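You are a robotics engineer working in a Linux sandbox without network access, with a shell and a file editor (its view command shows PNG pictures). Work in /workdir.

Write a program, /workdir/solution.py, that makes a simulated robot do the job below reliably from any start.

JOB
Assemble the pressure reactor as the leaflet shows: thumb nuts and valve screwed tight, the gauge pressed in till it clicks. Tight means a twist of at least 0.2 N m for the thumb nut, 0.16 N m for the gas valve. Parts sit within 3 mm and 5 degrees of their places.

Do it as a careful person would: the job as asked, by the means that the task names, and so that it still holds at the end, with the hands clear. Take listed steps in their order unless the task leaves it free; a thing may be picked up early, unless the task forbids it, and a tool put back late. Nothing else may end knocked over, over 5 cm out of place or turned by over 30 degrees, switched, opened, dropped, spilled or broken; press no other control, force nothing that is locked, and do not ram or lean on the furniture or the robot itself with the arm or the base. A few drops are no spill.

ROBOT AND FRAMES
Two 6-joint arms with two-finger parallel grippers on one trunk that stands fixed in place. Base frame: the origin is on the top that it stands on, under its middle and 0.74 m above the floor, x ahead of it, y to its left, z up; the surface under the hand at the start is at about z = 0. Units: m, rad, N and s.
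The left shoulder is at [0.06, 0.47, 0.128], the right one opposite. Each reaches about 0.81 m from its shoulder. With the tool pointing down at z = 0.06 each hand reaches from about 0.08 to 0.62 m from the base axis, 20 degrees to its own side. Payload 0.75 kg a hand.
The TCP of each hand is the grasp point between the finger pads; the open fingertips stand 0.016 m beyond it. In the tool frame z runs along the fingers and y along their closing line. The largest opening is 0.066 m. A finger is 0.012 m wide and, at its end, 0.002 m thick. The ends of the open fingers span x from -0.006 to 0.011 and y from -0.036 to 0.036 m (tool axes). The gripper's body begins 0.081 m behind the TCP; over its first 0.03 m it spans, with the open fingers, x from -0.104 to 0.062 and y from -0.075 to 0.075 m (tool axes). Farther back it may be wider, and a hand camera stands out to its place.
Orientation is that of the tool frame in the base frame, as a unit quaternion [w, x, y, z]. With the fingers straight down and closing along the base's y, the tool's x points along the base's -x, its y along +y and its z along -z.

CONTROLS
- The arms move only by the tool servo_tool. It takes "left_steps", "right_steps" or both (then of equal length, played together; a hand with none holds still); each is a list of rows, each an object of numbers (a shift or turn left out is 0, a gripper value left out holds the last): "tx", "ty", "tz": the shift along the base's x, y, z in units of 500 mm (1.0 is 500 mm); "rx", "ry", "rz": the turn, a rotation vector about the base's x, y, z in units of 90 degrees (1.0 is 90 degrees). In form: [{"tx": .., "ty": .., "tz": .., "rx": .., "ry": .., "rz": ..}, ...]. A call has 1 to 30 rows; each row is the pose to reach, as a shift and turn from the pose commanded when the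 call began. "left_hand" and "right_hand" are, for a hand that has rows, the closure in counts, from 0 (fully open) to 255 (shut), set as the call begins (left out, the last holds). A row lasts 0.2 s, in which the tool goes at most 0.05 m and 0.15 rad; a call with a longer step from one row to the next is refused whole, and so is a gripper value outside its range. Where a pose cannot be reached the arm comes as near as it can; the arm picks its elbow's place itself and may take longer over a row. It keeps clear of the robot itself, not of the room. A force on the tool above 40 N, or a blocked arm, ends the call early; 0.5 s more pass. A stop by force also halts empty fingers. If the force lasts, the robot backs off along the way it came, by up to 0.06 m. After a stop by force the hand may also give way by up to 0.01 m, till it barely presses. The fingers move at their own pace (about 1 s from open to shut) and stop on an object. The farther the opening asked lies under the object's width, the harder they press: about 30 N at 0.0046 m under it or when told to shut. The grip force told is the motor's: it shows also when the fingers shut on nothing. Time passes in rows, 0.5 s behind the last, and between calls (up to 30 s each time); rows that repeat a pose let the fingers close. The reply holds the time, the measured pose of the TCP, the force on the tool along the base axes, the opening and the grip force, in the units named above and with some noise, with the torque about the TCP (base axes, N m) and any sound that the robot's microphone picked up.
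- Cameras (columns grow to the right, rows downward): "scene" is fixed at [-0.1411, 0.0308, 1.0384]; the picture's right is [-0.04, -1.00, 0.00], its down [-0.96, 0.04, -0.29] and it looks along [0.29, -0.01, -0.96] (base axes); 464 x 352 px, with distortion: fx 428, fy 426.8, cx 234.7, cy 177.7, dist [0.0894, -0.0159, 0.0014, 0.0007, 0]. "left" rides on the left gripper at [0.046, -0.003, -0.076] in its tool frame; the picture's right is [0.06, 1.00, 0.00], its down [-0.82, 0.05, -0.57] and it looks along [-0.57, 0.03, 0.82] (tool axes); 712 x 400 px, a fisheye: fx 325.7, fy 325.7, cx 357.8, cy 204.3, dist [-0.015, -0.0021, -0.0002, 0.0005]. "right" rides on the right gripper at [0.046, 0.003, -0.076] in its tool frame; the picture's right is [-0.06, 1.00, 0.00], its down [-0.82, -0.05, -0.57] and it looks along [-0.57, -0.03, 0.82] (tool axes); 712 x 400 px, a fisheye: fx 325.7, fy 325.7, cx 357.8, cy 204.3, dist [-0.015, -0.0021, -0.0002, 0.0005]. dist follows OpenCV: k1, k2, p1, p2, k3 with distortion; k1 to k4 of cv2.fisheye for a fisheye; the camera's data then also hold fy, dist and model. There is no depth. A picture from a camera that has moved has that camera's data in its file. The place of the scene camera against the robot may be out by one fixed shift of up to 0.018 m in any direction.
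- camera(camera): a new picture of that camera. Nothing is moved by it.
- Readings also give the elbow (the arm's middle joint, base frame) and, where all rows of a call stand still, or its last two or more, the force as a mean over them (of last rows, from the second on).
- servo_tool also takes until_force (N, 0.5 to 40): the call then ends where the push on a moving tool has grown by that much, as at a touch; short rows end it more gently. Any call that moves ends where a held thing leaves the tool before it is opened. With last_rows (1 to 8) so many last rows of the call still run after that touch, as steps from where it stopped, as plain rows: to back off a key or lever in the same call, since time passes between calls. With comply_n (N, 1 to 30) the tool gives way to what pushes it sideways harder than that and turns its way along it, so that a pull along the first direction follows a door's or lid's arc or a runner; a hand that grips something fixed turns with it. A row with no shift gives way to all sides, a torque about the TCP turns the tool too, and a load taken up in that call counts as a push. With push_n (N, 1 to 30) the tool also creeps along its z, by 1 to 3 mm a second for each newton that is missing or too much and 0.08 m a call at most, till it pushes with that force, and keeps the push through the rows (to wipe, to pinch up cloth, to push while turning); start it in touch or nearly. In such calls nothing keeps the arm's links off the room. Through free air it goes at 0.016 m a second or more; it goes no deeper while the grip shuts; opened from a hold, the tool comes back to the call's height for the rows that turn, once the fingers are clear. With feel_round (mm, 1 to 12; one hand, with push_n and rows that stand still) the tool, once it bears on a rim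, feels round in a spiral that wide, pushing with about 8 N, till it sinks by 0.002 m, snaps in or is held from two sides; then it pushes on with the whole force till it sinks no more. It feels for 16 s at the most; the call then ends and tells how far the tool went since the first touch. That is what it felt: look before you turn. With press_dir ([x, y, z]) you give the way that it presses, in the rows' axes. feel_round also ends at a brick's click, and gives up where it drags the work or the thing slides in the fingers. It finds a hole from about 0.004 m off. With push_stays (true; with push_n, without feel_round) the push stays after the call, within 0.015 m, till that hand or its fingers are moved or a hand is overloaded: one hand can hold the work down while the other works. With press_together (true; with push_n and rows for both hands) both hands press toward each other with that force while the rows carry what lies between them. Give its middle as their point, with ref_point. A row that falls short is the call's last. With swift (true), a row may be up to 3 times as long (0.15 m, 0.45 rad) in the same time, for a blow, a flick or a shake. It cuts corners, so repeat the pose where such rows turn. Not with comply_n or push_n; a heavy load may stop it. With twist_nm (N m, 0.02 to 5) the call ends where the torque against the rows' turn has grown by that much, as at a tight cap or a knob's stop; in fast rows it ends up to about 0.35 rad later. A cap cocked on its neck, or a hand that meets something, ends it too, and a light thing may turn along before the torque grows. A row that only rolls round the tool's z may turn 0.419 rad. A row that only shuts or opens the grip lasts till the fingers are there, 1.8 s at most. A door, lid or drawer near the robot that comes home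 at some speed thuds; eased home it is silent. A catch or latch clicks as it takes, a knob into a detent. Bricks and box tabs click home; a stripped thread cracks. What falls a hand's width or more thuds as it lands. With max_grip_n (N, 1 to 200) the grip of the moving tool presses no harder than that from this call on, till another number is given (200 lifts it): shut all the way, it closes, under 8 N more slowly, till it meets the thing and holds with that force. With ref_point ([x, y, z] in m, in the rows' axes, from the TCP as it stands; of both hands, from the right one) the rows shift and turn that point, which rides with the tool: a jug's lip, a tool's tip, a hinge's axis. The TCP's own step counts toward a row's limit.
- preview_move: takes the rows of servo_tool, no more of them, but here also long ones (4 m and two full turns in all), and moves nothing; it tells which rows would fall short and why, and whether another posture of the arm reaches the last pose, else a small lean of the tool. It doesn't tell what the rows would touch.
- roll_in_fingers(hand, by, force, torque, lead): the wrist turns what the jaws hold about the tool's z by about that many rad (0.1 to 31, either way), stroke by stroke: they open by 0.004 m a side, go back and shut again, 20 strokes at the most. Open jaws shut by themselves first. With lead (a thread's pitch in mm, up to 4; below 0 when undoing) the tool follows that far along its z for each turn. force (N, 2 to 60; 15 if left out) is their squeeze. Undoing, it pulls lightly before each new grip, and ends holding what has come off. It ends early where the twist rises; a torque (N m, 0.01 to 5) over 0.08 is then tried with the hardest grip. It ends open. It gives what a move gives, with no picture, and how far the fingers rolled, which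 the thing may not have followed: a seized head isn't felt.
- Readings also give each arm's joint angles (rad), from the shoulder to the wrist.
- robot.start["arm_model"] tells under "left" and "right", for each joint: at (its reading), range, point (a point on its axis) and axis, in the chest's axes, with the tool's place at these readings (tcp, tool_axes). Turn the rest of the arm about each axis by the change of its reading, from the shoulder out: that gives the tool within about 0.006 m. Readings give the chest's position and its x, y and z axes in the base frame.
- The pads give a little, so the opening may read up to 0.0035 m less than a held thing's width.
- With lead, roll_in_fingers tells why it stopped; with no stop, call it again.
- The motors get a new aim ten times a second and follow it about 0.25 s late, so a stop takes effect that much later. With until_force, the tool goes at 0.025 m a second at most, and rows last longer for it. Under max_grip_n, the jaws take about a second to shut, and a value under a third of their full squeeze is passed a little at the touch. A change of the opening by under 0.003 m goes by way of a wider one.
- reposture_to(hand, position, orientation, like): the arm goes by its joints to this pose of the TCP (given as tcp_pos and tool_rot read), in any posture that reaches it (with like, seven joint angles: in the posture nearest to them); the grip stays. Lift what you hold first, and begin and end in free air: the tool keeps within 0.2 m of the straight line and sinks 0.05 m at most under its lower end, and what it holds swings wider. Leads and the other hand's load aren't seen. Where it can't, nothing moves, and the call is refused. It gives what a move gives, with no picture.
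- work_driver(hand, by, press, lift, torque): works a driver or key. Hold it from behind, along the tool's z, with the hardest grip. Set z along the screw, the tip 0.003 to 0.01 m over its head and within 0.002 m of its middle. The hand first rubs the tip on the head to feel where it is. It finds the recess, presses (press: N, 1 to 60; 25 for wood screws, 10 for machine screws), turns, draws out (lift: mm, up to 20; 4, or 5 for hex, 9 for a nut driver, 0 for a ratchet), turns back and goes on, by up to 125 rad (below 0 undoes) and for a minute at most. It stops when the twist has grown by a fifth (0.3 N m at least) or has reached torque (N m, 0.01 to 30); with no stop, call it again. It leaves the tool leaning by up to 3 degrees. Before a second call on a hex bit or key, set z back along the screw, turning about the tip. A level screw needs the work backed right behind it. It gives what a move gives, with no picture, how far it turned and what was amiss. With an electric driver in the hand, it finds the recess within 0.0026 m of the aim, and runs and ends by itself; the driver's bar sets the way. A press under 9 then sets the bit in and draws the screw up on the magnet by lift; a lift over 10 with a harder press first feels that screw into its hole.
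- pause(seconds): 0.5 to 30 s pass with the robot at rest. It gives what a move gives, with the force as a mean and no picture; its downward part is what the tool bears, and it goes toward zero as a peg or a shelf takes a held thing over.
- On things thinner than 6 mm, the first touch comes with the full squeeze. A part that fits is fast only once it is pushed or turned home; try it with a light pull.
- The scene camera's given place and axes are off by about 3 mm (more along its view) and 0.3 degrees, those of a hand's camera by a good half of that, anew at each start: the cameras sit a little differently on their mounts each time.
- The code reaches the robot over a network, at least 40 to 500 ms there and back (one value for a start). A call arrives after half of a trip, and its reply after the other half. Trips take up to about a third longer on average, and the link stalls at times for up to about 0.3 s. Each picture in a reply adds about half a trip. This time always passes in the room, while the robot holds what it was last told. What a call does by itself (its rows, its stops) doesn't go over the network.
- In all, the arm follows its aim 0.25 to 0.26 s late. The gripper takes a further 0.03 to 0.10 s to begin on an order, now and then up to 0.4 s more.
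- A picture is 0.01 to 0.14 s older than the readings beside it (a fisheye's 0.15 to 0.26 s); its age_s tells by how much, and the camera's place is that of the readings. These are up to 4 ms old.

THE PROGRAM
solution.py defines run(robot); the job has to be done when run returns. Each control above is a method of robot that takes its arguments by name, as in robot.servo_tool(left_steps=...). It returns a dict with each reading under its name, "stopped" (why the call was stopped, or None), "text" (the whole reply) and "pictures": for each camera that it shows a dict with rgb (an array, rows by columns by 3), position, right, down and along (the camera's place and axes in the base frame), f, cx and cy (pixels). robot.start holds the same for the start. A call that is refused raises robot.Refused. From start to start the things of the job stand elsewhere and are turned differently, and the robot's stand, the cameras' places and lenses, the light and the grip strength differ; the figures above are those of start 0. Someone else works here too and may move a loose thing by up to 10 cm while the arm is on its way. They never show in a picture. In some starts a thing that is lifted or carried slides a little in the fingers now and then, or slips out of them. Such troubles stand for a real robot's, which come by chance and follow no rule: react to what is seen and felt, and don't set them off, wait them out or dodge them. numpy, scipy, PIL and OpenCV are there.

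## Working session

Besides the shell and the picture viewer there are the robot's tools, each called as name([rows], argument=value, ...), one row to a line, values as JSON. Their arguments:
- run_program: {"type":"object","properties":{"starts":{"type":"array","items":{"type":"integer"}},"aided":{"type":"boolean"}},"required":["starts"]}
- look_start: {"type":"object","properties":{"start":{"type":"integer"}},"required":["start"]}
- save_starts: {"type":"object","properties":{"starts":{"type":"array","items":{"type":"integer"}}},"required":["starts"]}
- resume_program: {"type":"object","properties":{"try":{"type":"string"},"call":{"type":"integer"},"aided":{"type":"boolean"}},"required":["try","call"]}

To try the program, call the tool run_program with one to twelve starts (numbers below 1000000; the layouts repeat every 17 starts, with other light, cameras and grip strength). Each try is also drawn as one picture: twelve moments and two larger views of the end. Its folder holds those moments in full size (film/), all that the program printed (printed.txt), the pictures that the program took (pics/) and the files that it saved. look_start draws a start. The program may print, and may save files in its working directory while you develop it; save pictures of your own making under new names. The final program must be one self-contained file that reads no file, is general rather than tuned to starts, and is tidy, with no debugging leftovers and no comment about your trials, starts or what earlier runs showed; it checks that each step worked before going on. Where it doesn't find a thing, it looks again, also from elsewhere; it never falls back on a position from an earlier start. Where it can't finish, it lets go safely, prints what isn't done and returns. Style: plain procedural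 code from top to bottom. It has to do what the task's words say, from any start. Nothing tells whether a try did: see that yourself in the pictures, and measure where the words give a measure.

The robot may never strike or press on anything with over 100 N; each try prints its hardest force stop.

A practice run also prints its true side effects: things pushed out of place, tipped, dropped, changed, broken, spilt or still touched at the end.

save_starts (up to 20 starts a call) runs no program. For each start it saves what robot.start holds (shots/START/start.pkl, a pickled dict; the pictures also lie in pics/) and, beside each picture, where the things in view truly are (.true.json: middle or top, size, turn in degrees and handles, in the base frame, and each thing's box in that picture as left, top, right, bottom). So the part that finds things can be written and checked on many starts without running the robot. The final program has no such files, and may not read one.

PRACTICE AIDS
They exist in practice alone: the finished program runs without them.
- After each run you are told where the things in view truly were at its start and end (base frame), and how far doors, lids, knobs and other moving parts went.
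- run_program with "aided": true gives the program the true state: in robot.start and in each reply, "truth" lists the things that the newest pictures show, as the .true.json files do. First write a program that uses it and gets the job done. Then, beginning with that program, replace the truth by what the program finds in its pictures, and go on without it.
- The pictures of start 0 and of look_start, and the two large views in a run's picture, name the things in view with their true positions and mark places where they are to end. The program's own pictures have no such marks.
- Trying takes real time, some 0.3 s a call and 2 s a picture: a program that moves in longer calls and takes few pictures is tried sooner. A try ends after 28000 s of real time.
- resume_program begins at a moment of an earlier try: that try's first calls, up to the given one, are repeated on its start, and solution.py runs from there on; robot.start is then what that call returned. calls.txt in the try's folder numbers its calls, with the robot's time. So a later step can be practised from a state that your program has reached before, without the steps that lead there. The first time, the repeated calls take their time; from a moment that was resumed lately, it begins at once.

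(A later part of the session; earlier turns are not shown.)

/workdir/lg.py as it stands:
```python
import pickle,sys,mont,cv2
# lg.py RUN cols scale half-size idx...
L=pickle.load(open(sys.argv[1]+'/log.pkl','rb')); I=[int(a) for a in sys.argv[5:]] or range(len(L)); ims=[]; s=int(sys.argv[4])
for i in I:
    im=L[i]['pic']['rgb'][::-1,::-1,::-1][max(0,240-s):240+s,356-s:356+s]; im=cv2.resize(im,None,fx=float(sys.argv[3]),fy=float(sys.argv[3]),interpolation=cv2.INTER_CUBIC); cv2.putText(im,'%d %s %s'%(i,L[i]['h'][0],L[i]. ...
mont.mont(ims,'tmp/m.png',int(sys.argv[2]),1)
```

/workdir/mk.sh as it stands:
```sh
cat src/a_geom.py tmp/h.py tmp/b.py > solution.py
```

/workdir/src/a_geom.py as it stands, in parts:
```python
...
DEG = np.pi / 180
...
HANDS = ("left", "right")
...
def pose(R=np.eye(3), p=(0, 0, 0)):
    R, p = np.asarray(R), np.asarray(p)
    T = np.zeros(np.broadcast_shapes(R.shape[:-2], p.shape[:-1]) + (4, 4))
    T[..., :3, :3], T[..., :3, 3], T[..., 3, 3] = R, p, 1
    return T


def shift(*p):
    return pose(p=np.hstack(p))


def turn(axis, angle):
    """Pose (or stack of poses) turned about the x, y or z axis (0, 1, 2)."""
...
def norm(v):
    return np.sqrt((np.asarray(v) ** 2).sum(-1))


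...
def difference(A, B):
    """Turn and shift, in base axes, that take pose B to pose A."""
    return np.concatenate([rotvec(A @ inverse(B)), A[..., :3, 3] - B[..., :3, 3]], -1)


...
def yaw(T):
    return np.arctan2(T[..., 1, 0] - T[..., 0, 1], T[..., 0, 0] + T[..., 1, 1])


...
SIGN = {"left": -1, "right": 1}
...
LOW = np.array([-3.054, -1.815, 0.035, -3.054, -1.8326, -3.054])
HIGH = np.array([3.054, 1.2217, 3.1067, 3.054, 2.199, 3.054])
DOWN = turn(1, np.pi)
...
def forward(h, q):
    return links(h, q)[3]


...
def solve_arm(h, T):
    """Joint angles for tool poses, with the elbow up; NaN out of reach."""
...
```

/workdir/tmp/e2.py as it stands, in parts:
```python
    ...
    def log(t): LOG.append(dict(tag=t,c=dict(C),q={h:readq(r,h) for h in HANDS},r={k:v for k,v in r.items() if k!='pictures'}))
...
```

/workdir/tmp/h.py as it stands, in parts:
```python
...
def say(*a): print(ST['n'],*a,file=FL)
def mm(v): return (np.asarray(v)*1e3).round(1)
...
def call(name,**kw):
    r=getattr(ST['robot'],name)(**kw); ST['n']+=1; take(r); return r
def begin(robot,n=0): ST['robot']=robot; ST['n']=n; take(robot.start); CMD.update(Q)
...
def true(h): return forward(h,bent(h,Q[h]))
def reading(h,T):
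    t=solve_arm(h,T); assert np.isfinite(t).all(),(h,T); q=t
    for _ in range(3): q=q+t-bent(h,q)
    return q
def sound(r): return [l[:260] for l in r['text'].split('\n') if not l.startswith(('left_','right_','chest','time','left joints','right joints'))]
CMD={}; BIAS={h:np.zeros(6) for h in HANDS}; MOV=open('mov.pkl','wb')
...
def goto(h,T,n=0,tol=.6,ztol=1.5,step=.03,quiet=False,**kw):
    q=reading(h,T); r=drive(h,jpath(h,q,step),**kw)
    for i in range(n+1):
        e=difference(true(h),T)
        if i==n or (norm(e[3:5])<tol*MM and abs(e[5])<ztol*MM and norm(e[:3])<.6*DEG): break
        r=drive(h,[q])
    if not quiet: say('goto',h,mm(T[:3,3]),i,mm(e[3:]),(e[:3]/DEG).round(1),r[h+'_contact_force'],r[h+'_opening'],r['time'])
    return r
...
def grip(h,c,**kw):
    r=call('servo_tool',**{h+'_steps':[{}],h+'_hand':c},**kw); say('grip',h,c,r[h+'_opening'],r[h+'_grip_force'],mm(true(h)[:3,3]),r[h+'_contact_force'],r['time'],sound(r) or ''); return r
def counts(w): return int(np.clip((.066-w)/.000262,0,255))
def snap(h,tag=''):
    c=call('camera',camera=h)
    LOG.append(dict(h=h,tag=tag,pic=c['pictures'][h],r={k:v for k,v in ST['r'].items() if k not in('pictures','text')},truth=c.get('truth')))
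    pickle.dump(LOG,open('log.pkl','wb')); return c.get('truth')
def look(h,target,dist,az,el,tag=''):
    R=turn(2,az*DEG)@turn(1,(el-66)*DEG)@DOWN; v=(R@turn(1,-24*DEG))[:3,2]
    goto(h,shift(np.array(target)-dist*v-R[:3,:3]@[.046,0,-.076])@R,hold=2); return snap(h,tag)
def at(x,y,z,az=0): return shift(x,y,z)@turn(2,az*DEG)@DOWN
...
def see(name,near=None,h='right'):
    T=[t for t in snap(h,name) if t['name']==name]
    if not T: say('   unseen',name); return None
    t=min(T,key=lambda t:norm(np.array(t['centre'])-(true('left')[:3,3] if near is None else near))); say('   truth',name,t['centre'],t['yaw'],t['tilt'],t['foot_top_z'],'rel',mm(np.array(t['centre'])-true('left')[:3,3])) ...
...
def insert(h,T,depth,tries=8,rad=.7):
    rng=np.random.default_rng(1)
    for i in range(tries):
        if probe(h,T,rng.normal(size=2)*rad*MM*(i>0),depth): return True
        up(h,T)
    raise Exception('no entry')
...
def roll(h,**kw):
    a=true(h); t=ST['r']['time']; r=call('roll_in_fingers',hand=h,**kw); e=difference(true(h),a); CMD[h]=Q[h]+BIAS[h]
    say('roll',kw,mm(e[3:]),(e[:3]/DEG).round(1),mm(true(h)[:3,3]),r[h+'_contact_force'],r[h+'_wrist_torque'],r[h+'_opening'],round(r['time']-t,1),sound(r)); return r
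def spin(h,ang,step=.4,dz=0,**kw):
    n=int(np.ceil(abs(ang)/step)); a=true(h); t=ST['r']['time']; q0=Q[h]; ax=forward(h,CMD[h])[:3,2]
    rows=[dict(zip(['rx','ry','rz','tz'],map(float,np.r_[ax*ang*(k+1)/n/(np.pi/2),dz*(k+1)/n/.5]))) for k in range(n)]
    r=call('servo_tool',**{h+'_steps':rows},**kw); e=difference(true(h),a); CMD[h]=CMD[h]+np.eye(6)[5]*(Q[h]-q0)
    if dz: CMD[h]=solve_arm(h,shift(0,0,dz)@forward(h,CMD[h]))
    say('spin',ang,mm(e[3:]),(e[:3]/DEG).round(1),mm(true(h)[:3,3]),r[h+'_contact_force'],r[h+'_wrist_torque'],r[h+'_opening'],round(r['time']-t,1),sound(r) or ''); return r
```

```bash
cd /workdir; python3 lg.py runs/021_start4 2 3 110 0 1 2 3; cat vis0.py; cat shape.py
```

```text
import numpy as np, cv2
from kin import *
cv2.setNumThreads(1)
def pose(R=np.eye(3),p=(0,0,0)):
    T=np.eye(4); T[:3,:3]=R; T[:3,3]=p; return T
def inv(T): return pose(T[:3,:3].T,-T[:3,:3].T@T[:3,3])
def xf(T,X): return X@T[:3,:3].T+T[:3,3]
def project(cam,Y):
    r=np.hypot(Y[:,0],Y[:,1])+1e-12; th=np.arctan2(r,Y[:,2]); k=cam['dist']; t=th*th
    d=th*(1+t*(k[0]+t*(k[1]+t*(k[2]+t*k[3]))))/r
    return np.c_[cam['f']*d*Y[:,0]+cam['cx'],cam['fy']*d*Y[:,1]+cam['cy']]
def rays(cam,u):
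    x=(u[:,0]-cam['cx'])/cam['f']; y=(u[:,1]-cam['cy'])/cam['fy']; d=np.hypot(x,y)+1e-12; th=d; k=cam['dist']
    for _ in range(4):
        t=th*th; th=d/(1+t*(k[0]+t*(k[1]+t*(k[2]+t*k[3]))))
    return np.c_[np.sin(th)*x/d,np.sin(th)*y/d,np.cos(th)]
def cyl(r,z0,z1,mat,at=(0,0,0),R=np.eye(3),edges='tbs'):
    return dict(kind='cyl',half=np.array([r,r,(z1-z0)/2]),T=pose(R,np.array(at)+R@[0,0,(z0+z1)/2]),mat=mat,edges=edges)
def box(sx,sy,z0,z1,mat,at=(0,0,0),R=np.eye(3)):
    return dict(kind='box',half=np.array([sx/2,sy/2,(z1-z0)/2]),T=pose(R,np.array(at)+R@[0,0,(z0+z1)/2]),mat=mat,edges='')
def hole(r,z,mat,at=(0,0,0),R=np.eye(3),up=1):
    return cyl(r,z-1e-4,z+1e-4,mat,at,R,'t' if up>0 else 'b')
def placed(model,T): return [dict(s,T=T@s['T']) for s in model]
def hit(s,eye,d):
    R=s['T'][:3,:3]; o=(eye-s['T'][:3,3])@R; v=d@R; h=s['half']
    v=np.where(np.abs(v)<1e-9,1e-9,v)
    if s['kind']=='box':
        a=(-h-o)/v; b=(h-o)/v; t0=np.minimum(a,b).max(1); t1=np.maximum(a,b).min(1)
    else:
        A=v[:,0]**2+v[:,1]**2; B=o[0]*v[:,0]+o[1]*v[:,1]; q=B*B-A*(o[0]**2+o[1]**2-h[0]**2); w=np.sqrt(np.maximum(q,0))
        a=(-h[2]-o[2])/v[:,2]; b=(h[2]-o[2])/v[:,2]
        t0=np.maximum((-B-w)/A,np.minimum(a,b)); t1=np.where(q>0,np.minimum((-B+w)/A,np.maximum(a,b)),-1)
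    return np.where((t1>t0)&(t0>0),t0,np.inf)
def outline(s,eye,n=None):
    h=s['half']; R=s['T'][:3,:3]; o=(eye-s['T'][:3,3])@R; step=np.linalg.norm(o)*0.012 if n is None else None
    cnt=lambda L: n or int(np.clip(L/step,2,70))
    P=[];V=[]
    if s['kind']=='cyl':
        m=max(8,cnt(6.28*h[0])); a=np.arange(m)*2*np.pi/m; c=np.c_[np.cos(a),np.sin(a),0*a]
        for e,z in(('t',1),('b',-1)):
            if e in s['edges']: P.append(c*h[0]+[0,0,z*h[2]]); V.append(c[:,[1,0,2]]*[-1,1,0])
        rho=np.hypot(o[0],o[1])
        if 's' in s['edges'] and (n or rho>h[0]*1.05):
            m=cnt(2*h[2]); z=((np.arange(m)+.5)/m*2-1)*h[2]
            for sg in(-1,1):
                b=np.arctan2(o[1],o[0])+sg*np.arccos(min(1,h[0]/rho)); P.append(np.c_[0*z+h[0]*np.cos(b),0*z+h[0]*np.sin(b),z]); V.append(np.tile([0,0,1.],(m,1)))
    else:
        for k in range(3):
            m=cnt(2*h[k]); z=((np.arange(m)+.5)/m*2-1)
            for a in(-1,1):
                for b in(-1,1):
                    X=np.zeros((m,3)); X[:,k]=z; X[:,(k+1)%3]=a; X[:,(k+2)%3]=b; P.append(X*h); V.append(np.tile(np.eye(3)[k],(m,1)))
    if not P: return np.zeros((0,3)),np.zeros((0,3))
    return xf(s['T'],np.vstack(P)),np.vstack(V)@R.T
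def visible(solids,eye,X):
    d=X-eye; L=np.linalg.norm(d,axis=1); d=d/L[:,None]; ok=np.ones(len(X),bool)
    for s in solids: ok&=hit(dict(s,half=np.maximum(s['half']-5e-5,1e-6)),eye,d)>L-1e-4
    return ok
def samp(img,u):
    u=u.astype(np.float32); return cv2.remap(img,u[...,0],u[...,1],cv2.INTER_LINEAR,borderMode=cv2.BORDER_REPLICATE)
def openmask(rgb):
    g=cv2.GaussianBlur(rgb.max(2),(0,0),1); H,W=g.shape
    z=np.zeros((H,W),np.uint8)
    cv2.fillPoly(z,[np.array([[0,170],[130,165],[265,115],[275,165],[215,400],[0,400]]),np.array([[712,170],[600,170],[452,118],[450,170],[510,400],[712,400]])],1)
    m=((g<95)&(z>0)).astype(np.uint8); m=cv2.morphologyEx(m,cv2.MORPH_CLOSE,np.ones((5,5),np.uint8))
    yy,xx=np.mgrid[:H,:W]; m|=(np.hypot(xx-357,yy-204)>350).astype(np.uint8); m[:2]=m[-2:]=1
    return cv2.dilate(m,np.ones((7,7),np.uint8))
def match(cam,img,mask,Tc,X,V,sig):
    Ti=inv(Tc); Y=xf(Ti,X); u=project(cam,Y); t=project(cam,Y+1e-5*V@Ti[:3,:3].T)-u; t/=np.linalg.norm(t,axis=1)[:,None]+1e-12; n=np.c_[-t[:,1],t[:,0]]
    L=max(3,int(2.5*sig)); s=np.arange(-L-1,L+1.1,.5); U=u[:,None]+s[None,:,None]*n[:,None]
    P=sum(samp(img,U+k*t[:,None]) for k in(-1,0,1))/3
    G=np.linalg.norm(P[:,4:]-P[:,:-4],axis=2); s=s[2:-2]
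    inside=(u[:,0]>2)&(u[:,0]<img.shape[1]-3)&(u[:,1]>2)&(u[:,1]<img.shape[0]-3)
    M=samp(mask,U[:,2:-2]); G=G*(M==0)
    pk=np.zeros_like(G); pk[:,1:-1]=(G[:,1:-1]>=G[:,2:])&(G[:,1:-1]>G[:,:-2])&(G[:,2:]>0)&(G[:,:-2]>0)
    sc=pk*G/(G+25)*np.exp(-.5*(s/sig)**2); j=np.clip(sc.argmax(1),1,len(s)-2); i=np.arange(len(u))
    a,b,c=G[i,j-1],G[i,j],G[i,j+1]; off=s[j]+.5*np.clip(.5*(a-c)/(a-2*b+c-1e-9),-1,1)
    w=sc[i,j]*inside*(b>6)
    return u,n,off,w,inside&(samp(mask,u[:,None])[:,0]==0)
def grad(cam,Tc,X,n):
    Ti=inv(Tc); Y=xf(Ti,X); u=project(cam,Y)
    return np.stack([((project(cam,Y+1e-6*Ti[:3,k])-u)*n).sum(1)*1e6 for k in range(3)],1)
def campose(p): return pose(np.linalg.svd(np.c_[p['right'],p['down'],p['along']])[0]@np.linalg.svd(np.c_[p['right'],p['down'],p['along']])[2],p['position'])
def twist(x,c): R=rv(x[:3]); return pose(R,c-R@c+x[3:])
def all_edges(solids,eye,use=None):
    E=[outline(s,eye) for s in (use or solids)]; X=np.vstack([e[0] for e in E]); V=np.vstack([e[1] for e in E]); ok=visible(solids,eye,X); return X[ok],V[ok]
def fitcam(p,Tc,solids,sigs,use=None):
    img=p['rgb'].astype(np.float32); mask=p.setdefault('mask',openmask(p['rgb']))
    X,V=all_edges(solids,Tc[:3,3],use)
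    for sg in sigs:
        u,n,off,w,ins=match(p,img,mask,Tc,X,V,sg); g=grad(p,Tc,X,n); c=Tc[:3,3]; J=-np.c_[np.cross(X-c,g),g]
        x=np.linalg.solve((J.T*w)@J+np.diag([1e3]*3+[1e5]*3)*sg,(J.T*w)@off); Tc=twist(x,c)@Tc
    return Tc,w.sum()/max(1,ins.sum()),ins.sum()
def draw(p,Tc,solids,z=1,col=(0,255,0)):
    im=cv2.resize(p['rgb'][:,:,::-1],None,fx=z,fy=z,interpolation=cv2.INTER_CUBIC); X,V=all_edges(solids,Tc[:3,3])
    for x,y in (project(p,xf(inv(Tc),X))+.5)*z-.5:
        if 0<=x<im.shape[1]-1 and 0<=y<im.shape[0]-1: im[int(round(y)),int(round(x))]=col
    return im
from vis0 import *
import pickle,sys,mont
np.set_printoptions(linewidth=200,suppress=True)
def fitshape(views,build,P,free,sigs,prior=(.3*D,.002),n=36,verbose=True):
    """views: list of dict(pic,T). build(P,view)-> solids in world. P: dict of params (in place)."""
    for v in views: v.setdefault('T0',v['T'].copy()); v['pic'].setdefault('mask',openmask(v['pic']['rgb']))
    K=len(free)
    for sg in sigs:
        H=np.zeros((K,K)); b=np.zeros(K); back=[]; tot=[]
        for v in views:
            p=v['pic']; Tc=v['T']; eye=Tc[:3,3]; S=build(P,v)
            cnt=[int(np.clip((6.28*s['half'][0] if s['kind']=='cyl' else 2*s['half'].max())/np.linalg.norm(s['T'][:3,3]-eye)/.012,8,60)) for s in S]
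            pts=lambda S:[np.vstack(a) for a in zip(*[outline(s,eye,c) for s,c in zip(S,cnt)])]
            X,V=pts(S); ok=visible(S,eye,X); X=X[ok]; V=V[ok]
            u,nn,off,w,ins=match(p,p['rgb'].astype(np.float32),p['mask'],Tc,X,V,sg); g=grad(p,Tc,X,nn); Jc=-np.c_[np.cross(X-eye,g),g]
            Js=np.zeros((len(X),K))
            for k,name in enumerate(free):
                if name.startswith(('a_l','a_r','left','right')): continue
                Q=dict(P); Q[name]+=1e-5; Js[:,k]=((pts(build(Q,v))[0][ok]-X)*g).sum(1)*1e5
            pr=np.diag([1/prior[0]**2]*3+[1/prior[1]**2]*3)*2
            def ee(Q):
                T0=calib(Q,v) if 'q' in v else v['T0']; return np.r_[Rot.from_matrix((T0@inv(Tc))[:3,:3]).as_rotvec(),T0[:3,3]-eye]
            e=ee(P); Je=np.zeros((6,K))
            for k,name in enumerate(free):
                if name.startswith(('a_l','a_r','left','right')): Q=dict(P); Q[name]+=1e-5; Je[:,k]=(ee(Q)-e)*1e5
            v['e']=e
            A=np.linalg.inv((Jc.T*w)@Jc+pr); B=(Js.T*w)@Jc-Je.T@pr; bc=(Jc.T*w)@off+pr@e
            H+=(Js.T*w)@Js+Je.T@pr@Je-B@A@B.T; b+=(Js.T*w)@off-Je.T@pr@e-B@A@bc; back.append((A,B,bc)); tot.append(np.sqrt((w*off**2).sum()/w.sum()))
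        for k,name in enumerate(free):
            if name.startswith(('a_leftc','a_rightc')): H[k,k]+=2/(.17*D)**2; b[k]-=2*P[name]/(.17*D)**2
            if name.startswith(('a_leftg','a_rightg')): H[k,k]+=2/(1*D)**2; b[k]-=2*P[name]/(1*D)**2
        x=np.linalg.solve(H+np.diag([1e2 if f.startswith('a_') else 2e5 for f in free]),b)
        for k,name in enumerate(free): P[name]+=x[k]
        for v,(A,B,bc) in zip(views,back): v['T']=twist(A@(bc-B.T@x),v['T'][:3,3])@v['T']
    if verbose:
        sd=np.sqrt(np.diag(np.linalg.inv(H+1e-6*np.eye(K))))
        print('rms',np.round(np.median(tot),2),' '.join('%s=%.2f(%.2f)'%(f,P[f]*(1/D if f.startswith('a_') else 1e3),s*(1/D if f.startswith('a_') else 1e3)) for f,s in zip(free,sd)))
def crop(v,S,c,rad,z=None,size=330,over=True):
    p=v['pic']; Y=xf(inv(v['T']),np.array([c])); u=project(p,Y)[0]; r=rad/np.linalg.norm(Y)*p['f']; z=size/(2*r)
    M=np.array([[z,0,size/2-z*u[0]],[0,z,size/2-z*u[1]]]); im=cv2.warpAffine(p['rgb'][:,:,::-1],M,(size,size),flags=cv2.INTER_CUBIC)
    if over:
        X,V=all_edges(S,v['T'][:3,3])
        for x,y in project(p,xf(inv(v['T']),X))*z+M[:,2]:
            if 0<=x<size-1 and 0<=y<size-1: cv2.circle(im,(int(round(x)),int(round(y))),1 if size>400 else 0,(0,0,255),-1)
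    return im

from cal2 import grav
def calib(P,v):
    h=v['h']; q=v['q']; dq=np.array([P['a_%s%d'%(h,i)] for i in range(6)])+v['g']*[0,P['a_%sg1'%h],P['a_%sg2'%h],P['a_%sg3'%h],P['a_%sg4'%h],0]
    return pose(*fk(h,q+dq)[::-1])@inv(pose(*fk(h,q)[::-1]))@v['Tr']@twist(np.array([P['a_%sc%d'%(h,i)] for i in range(3)]+[P['%sc%d'%(h,i)] for i in range(3)]),np.zeros(3))
def calpar(off):
    P={}
    for h in off:
        for i in range(6): P['a_%s%d'%(h,i)]=off[h][i]*D
        for i in range(3): P['a_%sc%d'%(h,i)]=0; P['%sc%d'%(h,i)]=0
        for i in range(1,5): P['a_%sg%d'%(h,i)]=0
    return P
def mkview(e,P,T=None):
    h=e['h']; v=dict(pic=e['pic'],h=h,q=joints(e['r'],h),Tr=campose(e['pic']),tag=e.get('tag'),truth=e.get('truth'),r=e['r']); v['g']=grav(h,v['q']); v['T']=calib(P,v) if T is None else T; return v
```

View /workdir/tmp/m.png

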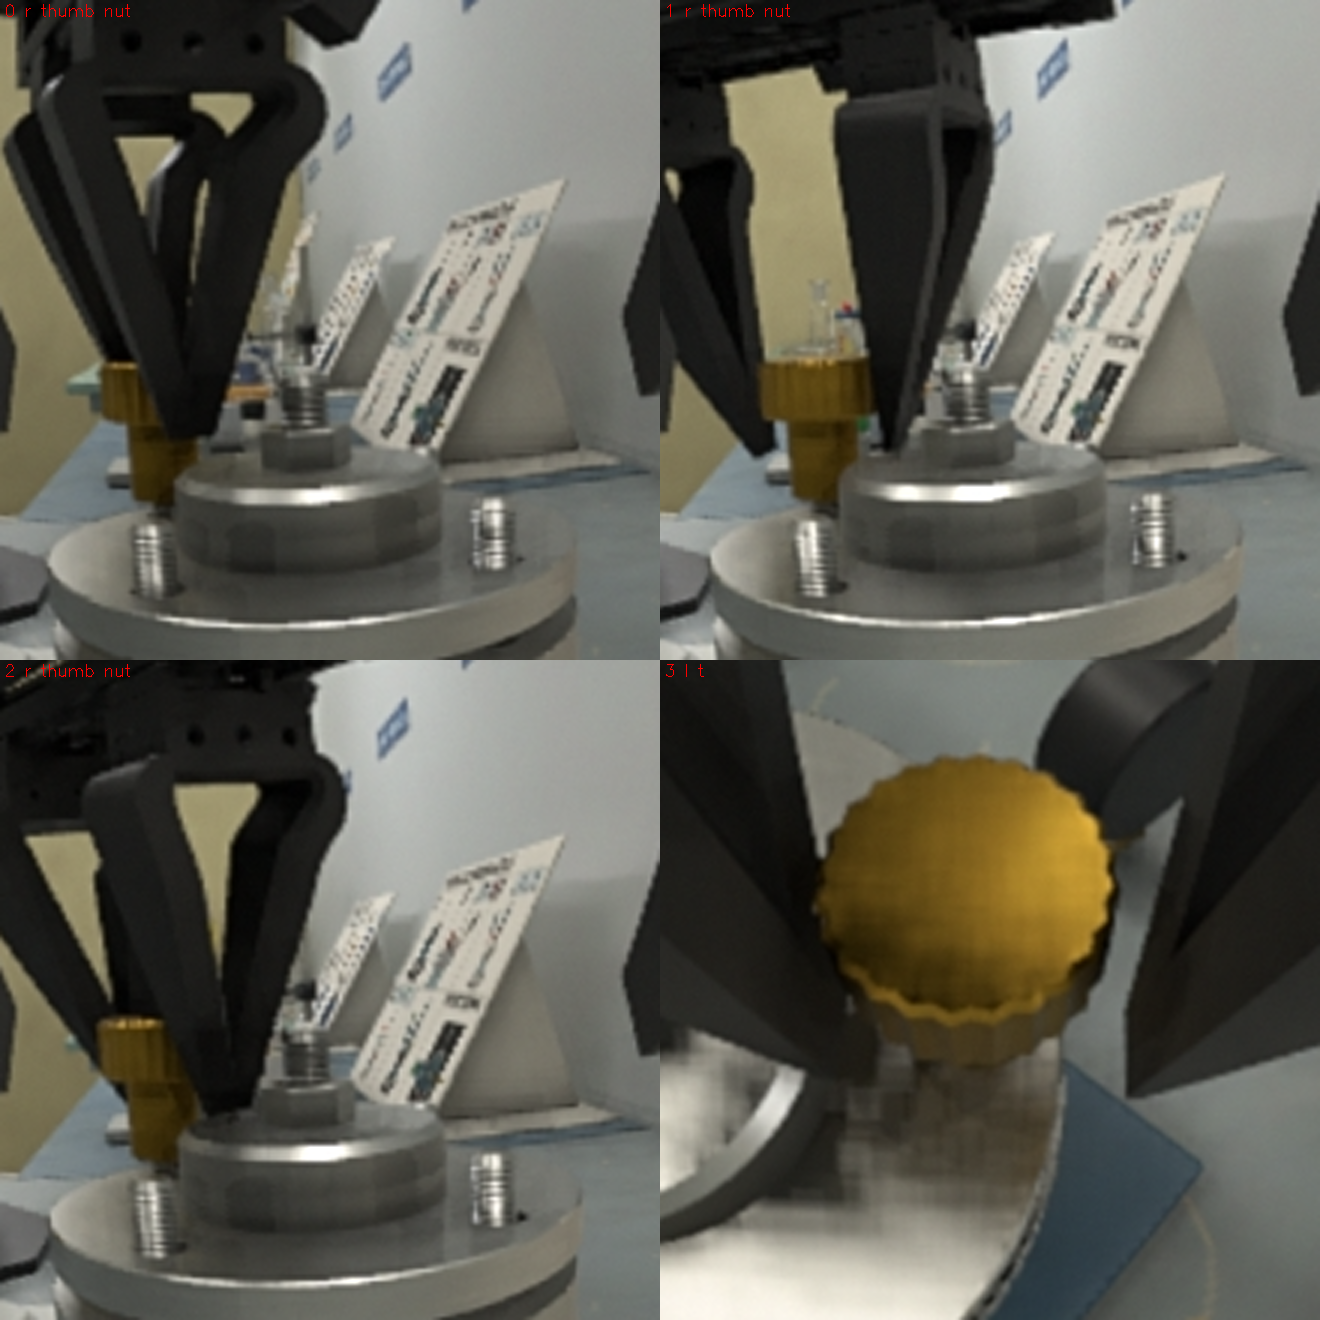

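```bash
cd /workdir; python3 -c "
import pickle
for e in pickle.load(open('runs/021_start4/log.pkl','rb')): print(e['r']['right_tcp_pos'],e['r']['right_joint angles'],e['r']['left_joint angles'])
"; cat > tmp/b.py <<'EOF'
def run(robot):
    begin(robot,406); h='left'
    look('right',C+Z*.14,.24,85,5)
    for k in range(8):
        goto(h,pose(turn(2,yaw(true(h)@DOWN))[:3,:3],[.256,.119,.164-.001*min(k,2)])@DOWN,n=2)
        grip(h,255)
        r=spin(h,4.8,dz=-.001,twist_nm=.25); see('thumb nut')
        if r['stopped']:
            say('stopped',r['stopped']); r=call('pause',seconds=.5); say(r[h+'_wrist_torque'])
            r=spin(h,.3,step=.05,twist_nm=.25); see('thumb nut')
            for i in range(3): r=spin(h,.1,step=.05); see('thumb nut')
            snap(h,'t'); break
        grip(h,counts(.034)); spin(h,-4.8)
EOF
sh mk.sh
```

```text
[0.2789, -0.0122, 0.1776] [0.956, 0.091, 0.0, 1.986, 1.422, 0.447, -1.733] [1.072, 0.178, 0.0, 1.557, -0.014, 1.438, -1.712]
[0.2791, -0.0123, 0.1771] [0.955, 0.091, 0.0, 1.984, 1.412, 0.447, -1.721] [1.098, 0.166, 0.0, 1.597, -0.07, 1.396, -0.771]
[0.2792, -0.0123, 0.1772] [0.955, 0.091, 0.0, 1.984, 1.412, 0.449, -1.721] [1.098, 0.155, 0.0, 1.614, -0.086, 1.372, -1.326]
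[0.2792, -0.0123, 0.1772] [0.955, 0.091, 0.0, 1.984, 1.412, 0.449, -1.721] [1.098, 0.155, 0.0, 1.614, -0.086, 1.372, -1.326]
```

resume_program(try="020_start4", call=406, aided=true)

```text
start 4: the program ran to its end; ended at 525 s after 62 calls; force stops 2, the hardest at 42 N; side effects: pr nut0 is still touched; picture: runs/022_start4/film.png
truly, at the start (base frame, m): white liner middle [0.379, 0.097, 0.046], turned -11.0 degrees; liner lid middle [0.057, 0.295, 0.008], turned 80.0 degrees; red gasket middle [0.165, 0.272, 0.029], turned -84.0 degrees; reactor head middle [0.275, 0.284, 0.041], turned -84.0 degrees; thumb nut middle [0.187, -0.017, 0.016], turned -78.0 degrees; thumb nut middle [0.1, -0.01, 0.016], turned 83.0 degrees; thumb nut middle [0.344, -0.221, 0.016], turned -156.0 degrees; thumb nut middle [0.2, -0.084, 0.028], turned -131.0 degrees; gas valve middle [0.36, 0.028, 0.03], turned -113.0 degrees; pressure gauge middle [0.159, 0.083, 0.038], turned -10.0 degrees; parts board middle [0.265, -0.11, 0.012], turned -90.0 degrees; parts board middle [0.23, 0.279, 0.016], turned -84.0 degrees; leaflet middle [0.522, 0.004, 0.133], turned -90.0 degrees; yellow sample tube middle [0.257, -0.415, 0.101], turned -90.0 degrees; green sample tube middle [0.309, -0.415, 0.101], turned -90.0 degrees; red sample tube middle [0.361, -0.415, 0.101], turned -90.0 degrees
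truly, at the end (base frame, m): red gasket middle [0.286, 0.089, 0.116], turned -78.0 degrees; reactor head middle [0.284, 0.092, 0.142], turned -90.0 degrees; thumb nut middle [0.256, 0.119, 0.142], turned 129.0 degrees; thumb nut middle [0.1, -0.01, 0.016], turned 83.0 degrees; thumb nut middle [0.344, -0.221, 0.016], turned -156.0 degrees; thumb nut middle [0.2, -0.084, 0.028], turned -131.0 degrees; gas valve middle [0.36, 0.028, 0.03], turned -113.0 degrees; pressure gauge middle [0.159, 0.083, 0.038], turned -10.0 degrees; parts board middle [0.265, -0.11, 0.012], turned -90.0 degrees; parts board middle [0.229, 0.284, 0.016], turned -86.0 degrees; leaflet middle [0.522, 0.004, 0.133], turned -90.0 degrees
```

```bash
cd /workdir; cat runs/022_start4/log.txt | cut -c1-320
```

```text
407 goto right [271.9 -59.7 164.3] 0 [-0.6  0.6 -4.5] [-0.1  0.4 -0.1] [2.3, 3.4, -1.1] 0.066 435.5
409 goto left [256. 119. 164.] 0 [-0.1  0.   0.9] [-0.2 -0.   0.3] [-2.5, 3.9, -1.6] 0.0346 436.7
410 grip left 255 0.0249 23.0 [257.9 120.2 164.5] [-1.4, 3.1, 0.0] 437.8 
411 spin 4.8 [-0.6 -2.4 -1. ] [ 1.4 -2.3 85.7] [257.3 117.8 163.5] [-3.0, 3.1, 7.6] [-0.19, -0.12, 0.02] 0.0248 3.1 
412    truth thumb nut [0.256, 0.119, 0.147] -112.0 0 [0.132, 0.163] rel [ -1.3   1.2 -16.5]
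413 grip left 122 0.0348 0.0 [258.2 116.8 162.2] [1.5, -2.2, 1.6] 442.4 
414 spin -4.8 [ 1.2 -2.5 -3.9] [ -1.2   2.8 -85.8] [259.4 114.3 158.2] [1.9, -5.0, 4.2] [0.01, 0.01, -0.05] 0.0346 3.1 
416 goto left [256. 119. 163.] 1 [-0.   0.2  0.9] [-0.2 -0.2  0.2] [3.2, -4.9, 0.3] 0.0348 447.3
417 grip left 255 0.0243 22.9 [258.1 120.1 163.7] [5.6, -4.4, 1.3] 448.4 
418 spin 4.8 [ 1.9 -1.   1.7] [-0.4 -1.7 86. ] [260.  119.1 165.4] [7.4, -6.8, 0.2] [-0.1, -0.11, 0.05] 0.0242 3.1 
419    truth thumb nut [0.256, 0.119, 0.146] -16.0 0 [0.131, 0.162] rel [ -4.   -0.1 -19.4]
420 grip left 122 0.0349 0.1 [255.1 118.8 163.1] [2.4, -4.3, 0.2] 452.9 
421 spin -4.8 [-0.6 -0.2 -0.5] [ -0.8   1.9 -85.9] [254.4 118.6 162.6] [3.3, -3.7, 0.8] [0.08, 0.08, -0.01] 0.0349 3.1 
424 goto left [256. 119. 162.] 2 [-0.8 -1.2  0.9] [-0.2 -0.2 -0. ] [0.5, -2.0, -1.4] 0.0349 458.8
425 grip left 255 0.0247 22.6 [258.4 118.8 163.2] [3.7, -1.3, -3.2] 459.9 
426 spin 4.8 [1.  0.1 2. ] [ 0.7 -1.7 85.3] [259.4 118.9 165.2] [3.2, 0.2, 0.1] [0.17, -0.05, 0.05] 0.0247 3.3 
427    truth thumb nut [0.256, 0.119, 0.146] 162.0 0 [0.13, 0.161] rel [ -3.4   0.1 -19.2]
428 grip left 122 0.035 0.0 [256.9 115.1 164.9] [2.6, -4.0, 1.2] 464.6 
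429 spin -4.8 [-0.2 -0.5 -0.1] [ -0.8   1.1 -85.7] [256.7 114.6 164.9] [2.3, -3.8, 1.0] [0.03, 0.11, -0.03] 0.035 3.1 
432 goto left [256. 119. 162.] 2 [-0.2  0.7 -1.4] [ 0.3  0.1 -0. ] [-1.9, 3.3, -1.1] 0.035 470.6
433 grip left 255 0.0249 23.4 [257.8 120.3 160.6] [1.3, 4.9, 0.8] 471.7 
434 spin 4.8 [-0.8 -2.4 -0.2] [ 1.8 -2.5 85.7] [257.  117.8 160.4] [0.1, 2.2, 8.2] [0.22, 0.04, 0.05] 0.025 3.2 
435    truth thumb nut [0.256, 0.119, 0.145] -80.0 0 [0.129, 0.16] rel [ -1.    1.2 -15.4]
436 grip left 122 0.0338 0.0 [257.4 115.9 160.1] [0.3, -2.4, 0.7] 476.3 
437 spin -4.8 [-0.9 -3.6 -1.9] [ -1.9   2.7 -85.9] [256.5 112.3 158.2] [2.5, -5.6, 5.3] [-0.03, -0.01, -0.03] 0.0338 3.1 
440 goto left [256. 119. 162.] 2 [0.5 0.5 1.5] [-0.1 -0.2  0.3] [2.7, -5.1, 0.7] 0.034 482.2
441 grip left 255 0.0249 22.8 [258.3 120.  163.5] [3.7, -4.6, 2.5] 483.2 
442 spin 4.8 [ 1.5 -0.7  2.5] [-0.6 -1.8 85.7] [259.8 119.2 166.1] [5.9, -9.5, 3.8] [-0.19, -0.07, 0.04] 0.0246 3.2 
443    truth thumb nut [0.256, 0.119, 0.144] 49.0 0 [0.128, 0.159] rel [ -3.8  -0.2 -22.1]
444 grip left 122 0.0348 0.0 [257.4 119.7 164.8] [2.6, -3.3, 1.1] 487.8 
445 spin -4.8 [-0.8  0.  -2.8] [  0.    1.9 -85.7] [256.6 119.7 162. ] [2.8, -4.3, 0.6] [0.05, 0.1, 0.02] 0.0348 3.1 
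448 goto left [256. 119. 162.] 2 [-0.6 -0.4  0.4] [ 0.  -0.   0.2] [1.2, 0.0, -2.8] 0.0348 493.6
449 grip left 255 0.0248 22.8 [258.3 119.8 164.3] [2.0, 3.3, -6.2] 494.7 
450 spin 4.8 [-0.4 -1.8  0.6] [ 0.5 -1.6 85.7] [257.9 118.1 165. ] [0.9, -0.4, -0.1] [0.2, 0.06, 0.03] 0.0245 3.1 
451    truth thumb nut [0.256, 0.119, 0.143] -177.0 0 [0.128, 0.159] rel [ -1.9   0.9 -22. ]
452 grip left 122 0.0349 0.0 [258.1 117.1 165. ] [1.9, -2.5, 0.2] 499.4 
453 spin -4.8 [-0.6 -2.4  0.6] [ -1.1   0.6 -85.5] [257.4 114.7 165.7] [2.8, -4.8, 1.4] [0.05, 0.04, 0.03] 0.0349 3.1 
455 goto left [256. 119. 162.] 1 [ 0.2  0.3 -1.2] [ 0.3  0.2 -0.2] [-2.6, 4.4, -1.6] 0.0349 504.4
456 grip left 255 0.0248 23.5 [258.4 119.6 160.9] [-0.1, 4.4, 1.5] 505.6 
457 spin 4.8 [-1.2 -1.9 -0.5] [ 1.7 -2.4 85.5] [257.3 117.7 160.4] [-0.3, 4.1, 8.9] [0.06, 0.03, 0.12] 0.0249 3.1 
458    truth thumb nut [0.256, 0.119, 0.142] -70.0 0 [0.127, 0.158] rel [ -1.3   1.3 -18.4]
459 grip left 122 0.0351 0.1 [256.  115.1 159. ] [-0.4, -1.6, 1.0] 510.2 
460 spin -4.8 [-13.5 -19.9  -2.3] [ -4.5   1.1 -91.9] [242.5  95.2 156.7] [3.5, -34.4, 0.8] [0.02, 0.42, -1.08] 0.0342 3.1 
461 TEXT ['stops so far: 1, the hardest at 42 N', 'stopped in row 1 (left hand): the force on the tool passed its limit at 42 N (the readings are from after the stop); the commanded pose is now the measured one'] ['stopped', 'text', 'time', 'stops so far', 'stopped in row 1 (left hand)', 'truth', 'pictures']
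461 STOP stopped in row 1 (left hand): the force on the tool passed its limit at 42 N (the readings are from 
462 TEXT ['stops so far: 1, the hardest at 42 N'] ['stopped', 'text', 'time', 'stops so far', 'truth', 'pictures']
463 TEXT ['stops so far: 2, the hardest at 42 N', 'stopped in row 1 (left hand): the force on the tool passed its limit at 40 N (the readings are from after the stop); the commanded pose is now the measured one'] ['stopped', 'text', 'time', 'stops so far', 'stopped in row 1 (left hand)', 'truth', 'pictures']
463 STOP stopped in row 1 (left hand): the force on the tool passed its limit at 40 N (the readings are from 
463 goto left [256. 119. 162.] 2 [-14.9 -22.9  -4.9] [-2.7  1.2 -3.9] [0.1, 0.5, 0.7] 0.0337 516.1
464 grip left 255 0.0 18.1 [243.8  96.2 157.1] [1.2, 0.2, 0.0] 517.5 ['stops so far: 2, the hardest at 42 N']
465 spin 4.8 [-0.9 -1.  -7.1] [ 2.6  1.4 86.2] [242.9  95.1 150. ] [2.0, -3.7, 1.2] [0.03, 0.0, -0.04] 0.0 3.1 ['stops so far: 2, the hardest at 42 N']
466    truth thumb nut [0.256, 0.119, 0.142] -107.0 0 [0.127, 0.158] rel [13.1 23.9 -8. ]
467 grip left 122 0.0332 0.1 [233.4  89.6 151.1] [-2.6, -5.6, 0.3] 522.3 ['stops so far: 2, the hardest at 42 N']
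468 spin -4.8 [5.7 3.  0.8] [ -3.   -1.3 -85.3] [239.1  92.5 151.9] [-1.4, -4.8, 3.6] [-0.13, 0.13, -0.07] 0.0334 3.1 ['stops so far: 2, the hardest at 42 N']
```

```bash
cd /workdir; cat >> tmp/h.py <<'EOF'
def relax(h,T):
    T0=forward(h,CMD[h]); CMD[h]=reading(h,T)+BIAS[h]
    r=call('servo_tool',**{h+'_steps':[dict(zip(['rx','ry','rz','tx','ty','tz'],map(float,difference(forward(h,CMD[h]),T0)/np.r_[[np.pi/2]*3,[.5]*3])))]})
    e=difference(true(h),T); say('relax',mm(e[3:]),(e[:3]/DEG).round(1),r[h+'_contact_force'],(BIAS[h]/DEG).round(2))
EOF
cat > tmp/b.py <<'EOF'
def run(robot):
    begin(robot,406); h='left'
    look('right',C+Z*.14,.24,85,5)
    spin(h,2.4)
    T=pose(turn(2,yaw(true(h)@DOWN))[:3,:3],[.2575,.119,.168])@DOWN
    goto(h,shift(0,0,.02)@T); goto(h,T,n=4); relax(h,T); snap(h,'own'); see('thumb nut')
    for k in range(3):
        r=roll(h,by=20,lead=1.25,force=12,torque=.3); say(r['text']); see('thumb nut'); see('reactor head')
EOF
sh mk.sh
```

```text
(no output)
```

resume_program(try="020_start4", call=406, aided=true)

```text
start 4: the program ran to its end; ended at 556 s after 18 calls; force stops 0; side effects: pr head is still touched; pr nut0 is still touched; picture: runs/023_start4/film.png
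truly, at the start (base frame, m): white liner middle [0.379, 0.097, 0.046], turned -11.0 degrees; liner lid middle [0.057, 0.295, 0.008], turned 80.0 degrees; red gasket middle [0.165, 0.272, 0.029], turned -84.0 degrees; reactor head middle [0.275, 0.284, 0.041], turned -84.0 degrees; thumb nut middle [0.187, -0.017, 0.016], turned -78.0 degrees; thumb nut middle [0.1, -0.01, 0.016], turned 83.0 degrees; thumb nut middle [0.344, -0.221, 0.016], turned -156.0 degrees; thumb nut middle [0.2, -0.084, 0.028], turned -131.0 degrees; gas valve middle [0.36, 0.028, 0.03], turned -113.0 degrees; pressure gauge middle [0.159, 0.083, 0.038], turned -10.0 degrees; parts board middle [0.265, -0.11, 0.012], turned -90.0 degrees; parts board middle [0.23, 0.279, 0.016], turned -84.0 degrees; leaflet middle [0.522, 0.004, 0.133], turned -90.0 degrees; yellow sample tube middle [0.257, -0.415, 0.101], turned -90.0 degrees; green sample tube middle [0.309, -0.415, 0.101], turned -90.0 degrees; red sample tube middle [0.361, -0.415, 0.101], turned -90.0 degrees
truly, at the end (base frame, m): reactor head middle [0.286, 0.089, 0.139], turned -90.0 degrees; thumb nut middle [0.256, 0.119, 0.145], turned 63.0 degrees; thumb nut middle [0.1, -0.01, 0.016], turned 83.0 degrees; thumb nut middle [0.344, -0.221, 0.016], turned -156.0 degrees; thumb nut middle [0.2, -0.084, 0.028], turned -131.0 degrees; gas valve middle [0.36, 0.028, 0.03], turned -113.0 degrees; pressure gauge middle [0.159, 0.083, 0.038], turned -10.0 degrees; parts board middle [0.265, -0.11, 0.012], turned -90.0 degrees; parts board middle [0.229, 0.284, 0.016], turned -86.0 degrees; leaflet middle [0.522, 0.004, 0.133], turned -90.0 degrees; yellow sample tube middle [0.257, -0.415, 0.101], turned -90.0 degrees
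```

```bash
cd /workdir; cat runs/023_start4/log.txt | grep -v '^right\|^chest\|^left_' | cut -c1-520; python3 lg.py runs/023_start4 3 2.2 100 0 1 2 4 6
```

```text
407 goto right [271.9 -59.7 164.3] 0 [ 0.1  0.2 -4.5] [-0.   0.2 -0.1] [2.2, 3.2, -1.0] 0.066 435.5
409 spin 2.4 [-1.3  2.1  5.2] [  -1.9    1.2 -136.3] [253.4 119.9 171. ] [-2.4, 4.2, -1.7] [-0.1, -0.02, 0.04] 0.0346 2.3 
410 BIAS [ 0.16476653 -0.5234248   2.12192017 -0.50069462 -2.85462414  0.35459736]
410 goto left [257.5 119.  188. ] 0 [-1.8  0.1  7.3] [ 1.1  1.8 -0.3] [-1.7, 2.7, -1.3] 0.0346 438.7
412 goto left [257.5 119.  168. ] 1 [-0.2  0.  -1.2] [-0.3 -0.1  0.1] [0.4, -1.5, 2.2] 0.0346 440.5
413 relax [-0.5  1.3 -0.7] [0.  0.1 0.1] [-1.7, 2.5, -1.1] [-0.04  0.24 -0.05  0.11  0.26 -0.18]
415    truth thumb nut [0.256, 0.119, 0.148] 153.0 0 [0.133, 0.164] rel [ -1.   -1.3 -19.3]
416 roll {'by': 20, 'lead': 1.25, 'force': 12, 'torque': 0.3} [ 2.6 -2.4 -7.1] [  0.3   0.  167.2] [259.5 117.9 160.2] [0.0, 0.2, -1.0] [-0.03, -0.04, -0.05] 0.0659 69.7 ['fingers rolled: 9.128', 'strokes: 6']
416 time: 511.1
fingers rolled: 9.128
strokes: 6
417    truth thumb nut [0.256, 0.119, 0.146] -10.0 0 [0.131, 0.162] rel [ -3.5   1.1 -14.2]
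418    truth reactor head [0.286, 0.09, 0.139] -90.0 0 [0.118, 0.16] rel [ 26.5 -27.9 -21.2]
419 roll {'by': 20, 'lead': 1.25, 'force': 12, 'torque': 0.3} [-1.7  8.9 -3.5] [ 2.4  0.1 60.3] [257.9 126.9 156.7] [-3.3, -2.3, 1.3] [0.97, -0.49, 0.88] 0.0401 32.8 ['stops so far: 1', 'stopped: the arm was blocked (hand on something outside); the commanded pose is now the measured one', 'fingers rolled: 4.852', 'strokes: 3']
419 time: 543.9
stops so far: 1
stopped: the arm was blocked (hand on something outside); the commanded pose is now the measured one
fingers rolled: 4.852
strokes: 3
420    truth thumb nut [0.256, 0.119, 0.145] 63.0 0 [0.13, 0.161] rel [ -1.9  -7.9 -11.7]
421    truth reactor head [0.286, 0.089, 0.139] -90.0 0 [0.118, 0.16] rel [ 28.1 -37.9 -17.7]
422 roll {'by': 20, 'lead': 1.25, 'force': 12, 'torque': 0.3} [ 1.  -0.3  1.1] [ 2.3  0.9 -1.4] [258.9 126.5 157.8] [-3.7, -2.4, 0.5] [0.83, -0.5, 0.78] 0.0399 11.3 ['stops so far: 2', 'stopped: the arm was blocked (hand on something outside); the commanded pose is now the measured one', 'fingers rolled: 0.0', 'strokes: 1']
422 time: 555.2
stops so far: 2
stopped: the arm was blocked (hand on something outside); the commanded pose is now the measured one
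fingers rolled: 0.0
strokes: 1
423    truth thumb nut [0.256, 0.119, 0.145] 63.0 0 [0.13, 0.161] rel [ -2.9  -7.5 -12.8]
424    truth reactor head [0.286, 0.089, 0.139] -90.0 0 [0.118, 0.16] rel [ 27.1 -37.5 -18.8]
```

View /workdir/tmp/m.png

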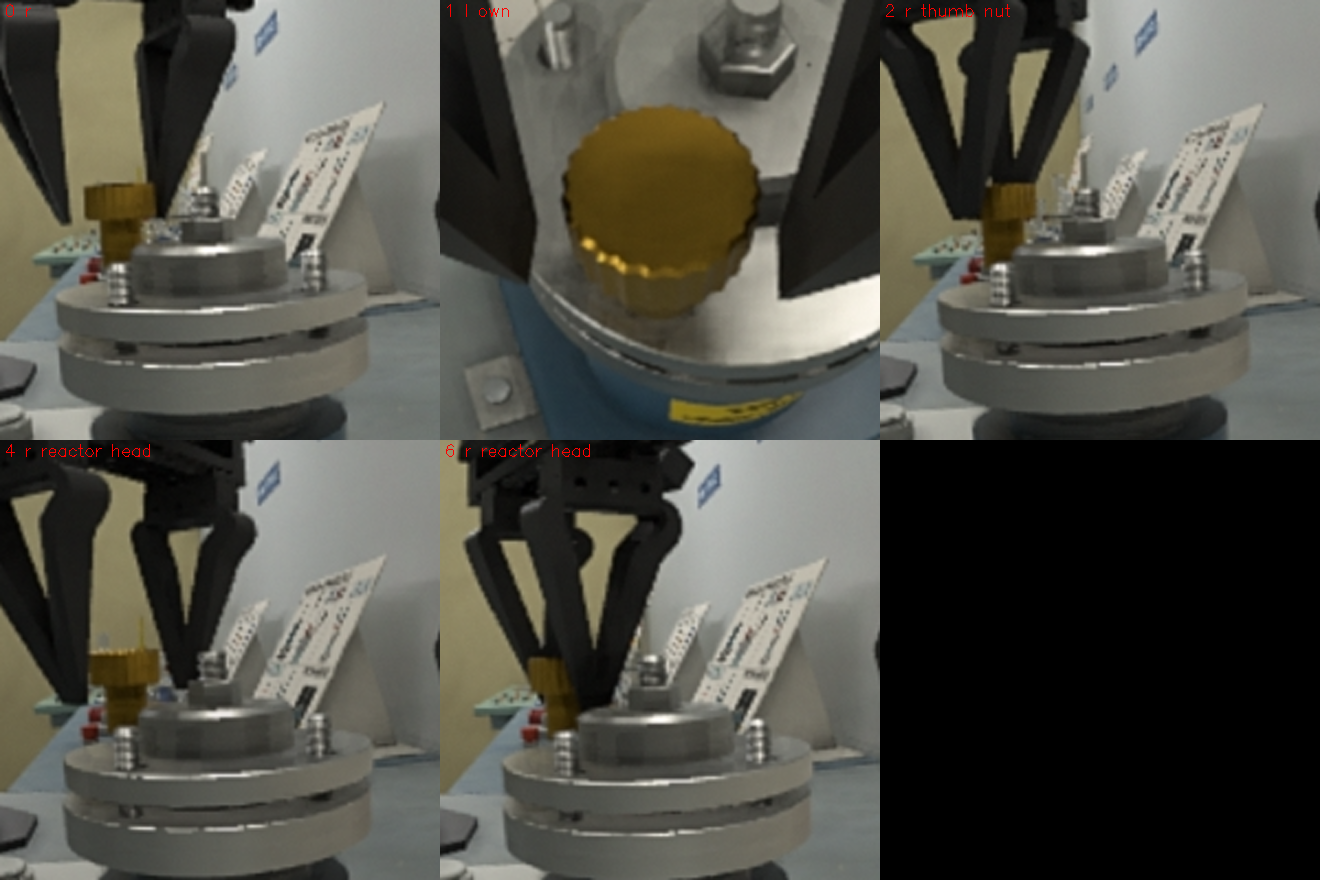

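```bash
cd /workdir; cat > tmp/b.py <<'EOF'
REC=[]
def rowsof(h,path):
    T0=forward(h,CMD[h]); CMD[h]=path[-1]
    return [dict(zip(['rx','ry','rz','tx','ty','tz'],map(float,difference(forward(h,q),T0)/np.r_[[np.pi/2]*3,[.5]*3]))) for q in path]
def sync(h,q):
    T=forward(h,q); x,y,z,w=Rotation.from_matrix(T[:3,:3]).as_quat(); t=ST['r']['time']; q0=Q[h]
    r=call('reposture_to',hand=h,position=list(map(float,T[:3,3])),orientation=[float(v) for v in (w,x,y,z)],like=list(map(float,np.insert(q,2,0)))); CMD[h]=q
    say('sync',h,round(r['time']-t,1),((Q[h]-q0)/DEG).round(2),((Q[h]-q)/DEG).round(2),sound(r))
def raw(h,q1,tag):
    q0=Q[h]; c0=CMD[h]; n=1
    while True:
        P=c0+np.linspace(0,1,n+1)[:,None]*(q1-c0); T=forward(h,P); d=difference(T[1:],T[:-1])
        if norm(d[:,3:]).max()<.04 and norm(d[:,:3]).max()<.13: break
        n+=1
    P=P[1:]
    for i in range(0,len(P),20):
        r=call('servo_tool',**{h+'_steps':rowsof(h,P[i:i+20])})
        if sound(r): say(sound(r))
    REC.append(dict(h=h,tag=tag,q0=q0,c0=c0,c=q1,q=Q[h],f=r[h+'_contact_force'],t=r[h+'_wrist_torque'])); pickle.dump(REC,open('rec.pkl','wb'))
def run(robot):
    begin(robot); rng=np.random.default_rng(int(abs(Q['left'][0])*1e5))
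    for h in HANDS[::-1]: sync(h,Q[h]); raw(h,solve_arm(h,at(.2,-SIGN[h]*.25,.3)),'park')
    for h in HANDS:
        for k in range(30):
            while True:
                q=solve_arm(h,shift(rng.uniform(.15,.34),-SIGN[h]*rng.uniform(-.03,.3),rng.uniform(.19,.28))@turn(2,rng.uniform(-1,1))@turn(1,rng.uniform(-.3,.3))@turn(0,rng.uniform(-.3,.3))@DOWN)
                if np.isfinite(q).all() and (q>LOW+.1).all() and (q<HIGH-.1).all() and q[2]>.5: break
            raw(h,q,'far')
            for j in range(3): raw(h,CMD[h]+rng.normal(size=6)*1.2*DEG,'near')
            if k%6==0:
                q0=Q[h]; raw(h,CMD[h]-np.eye(6)[5]*np.sign(q[5])*2,'spin'); say('spin',((Q[h]-q0)/DEG).round(2))
        q0=Q[h]; sync(h,CMD[h]); raw(h,solve_arm(h,at(.2,-SIGN[h]*.25,.3)),'park')
EOF
sh mk.sh
```

```text
(no output)
```

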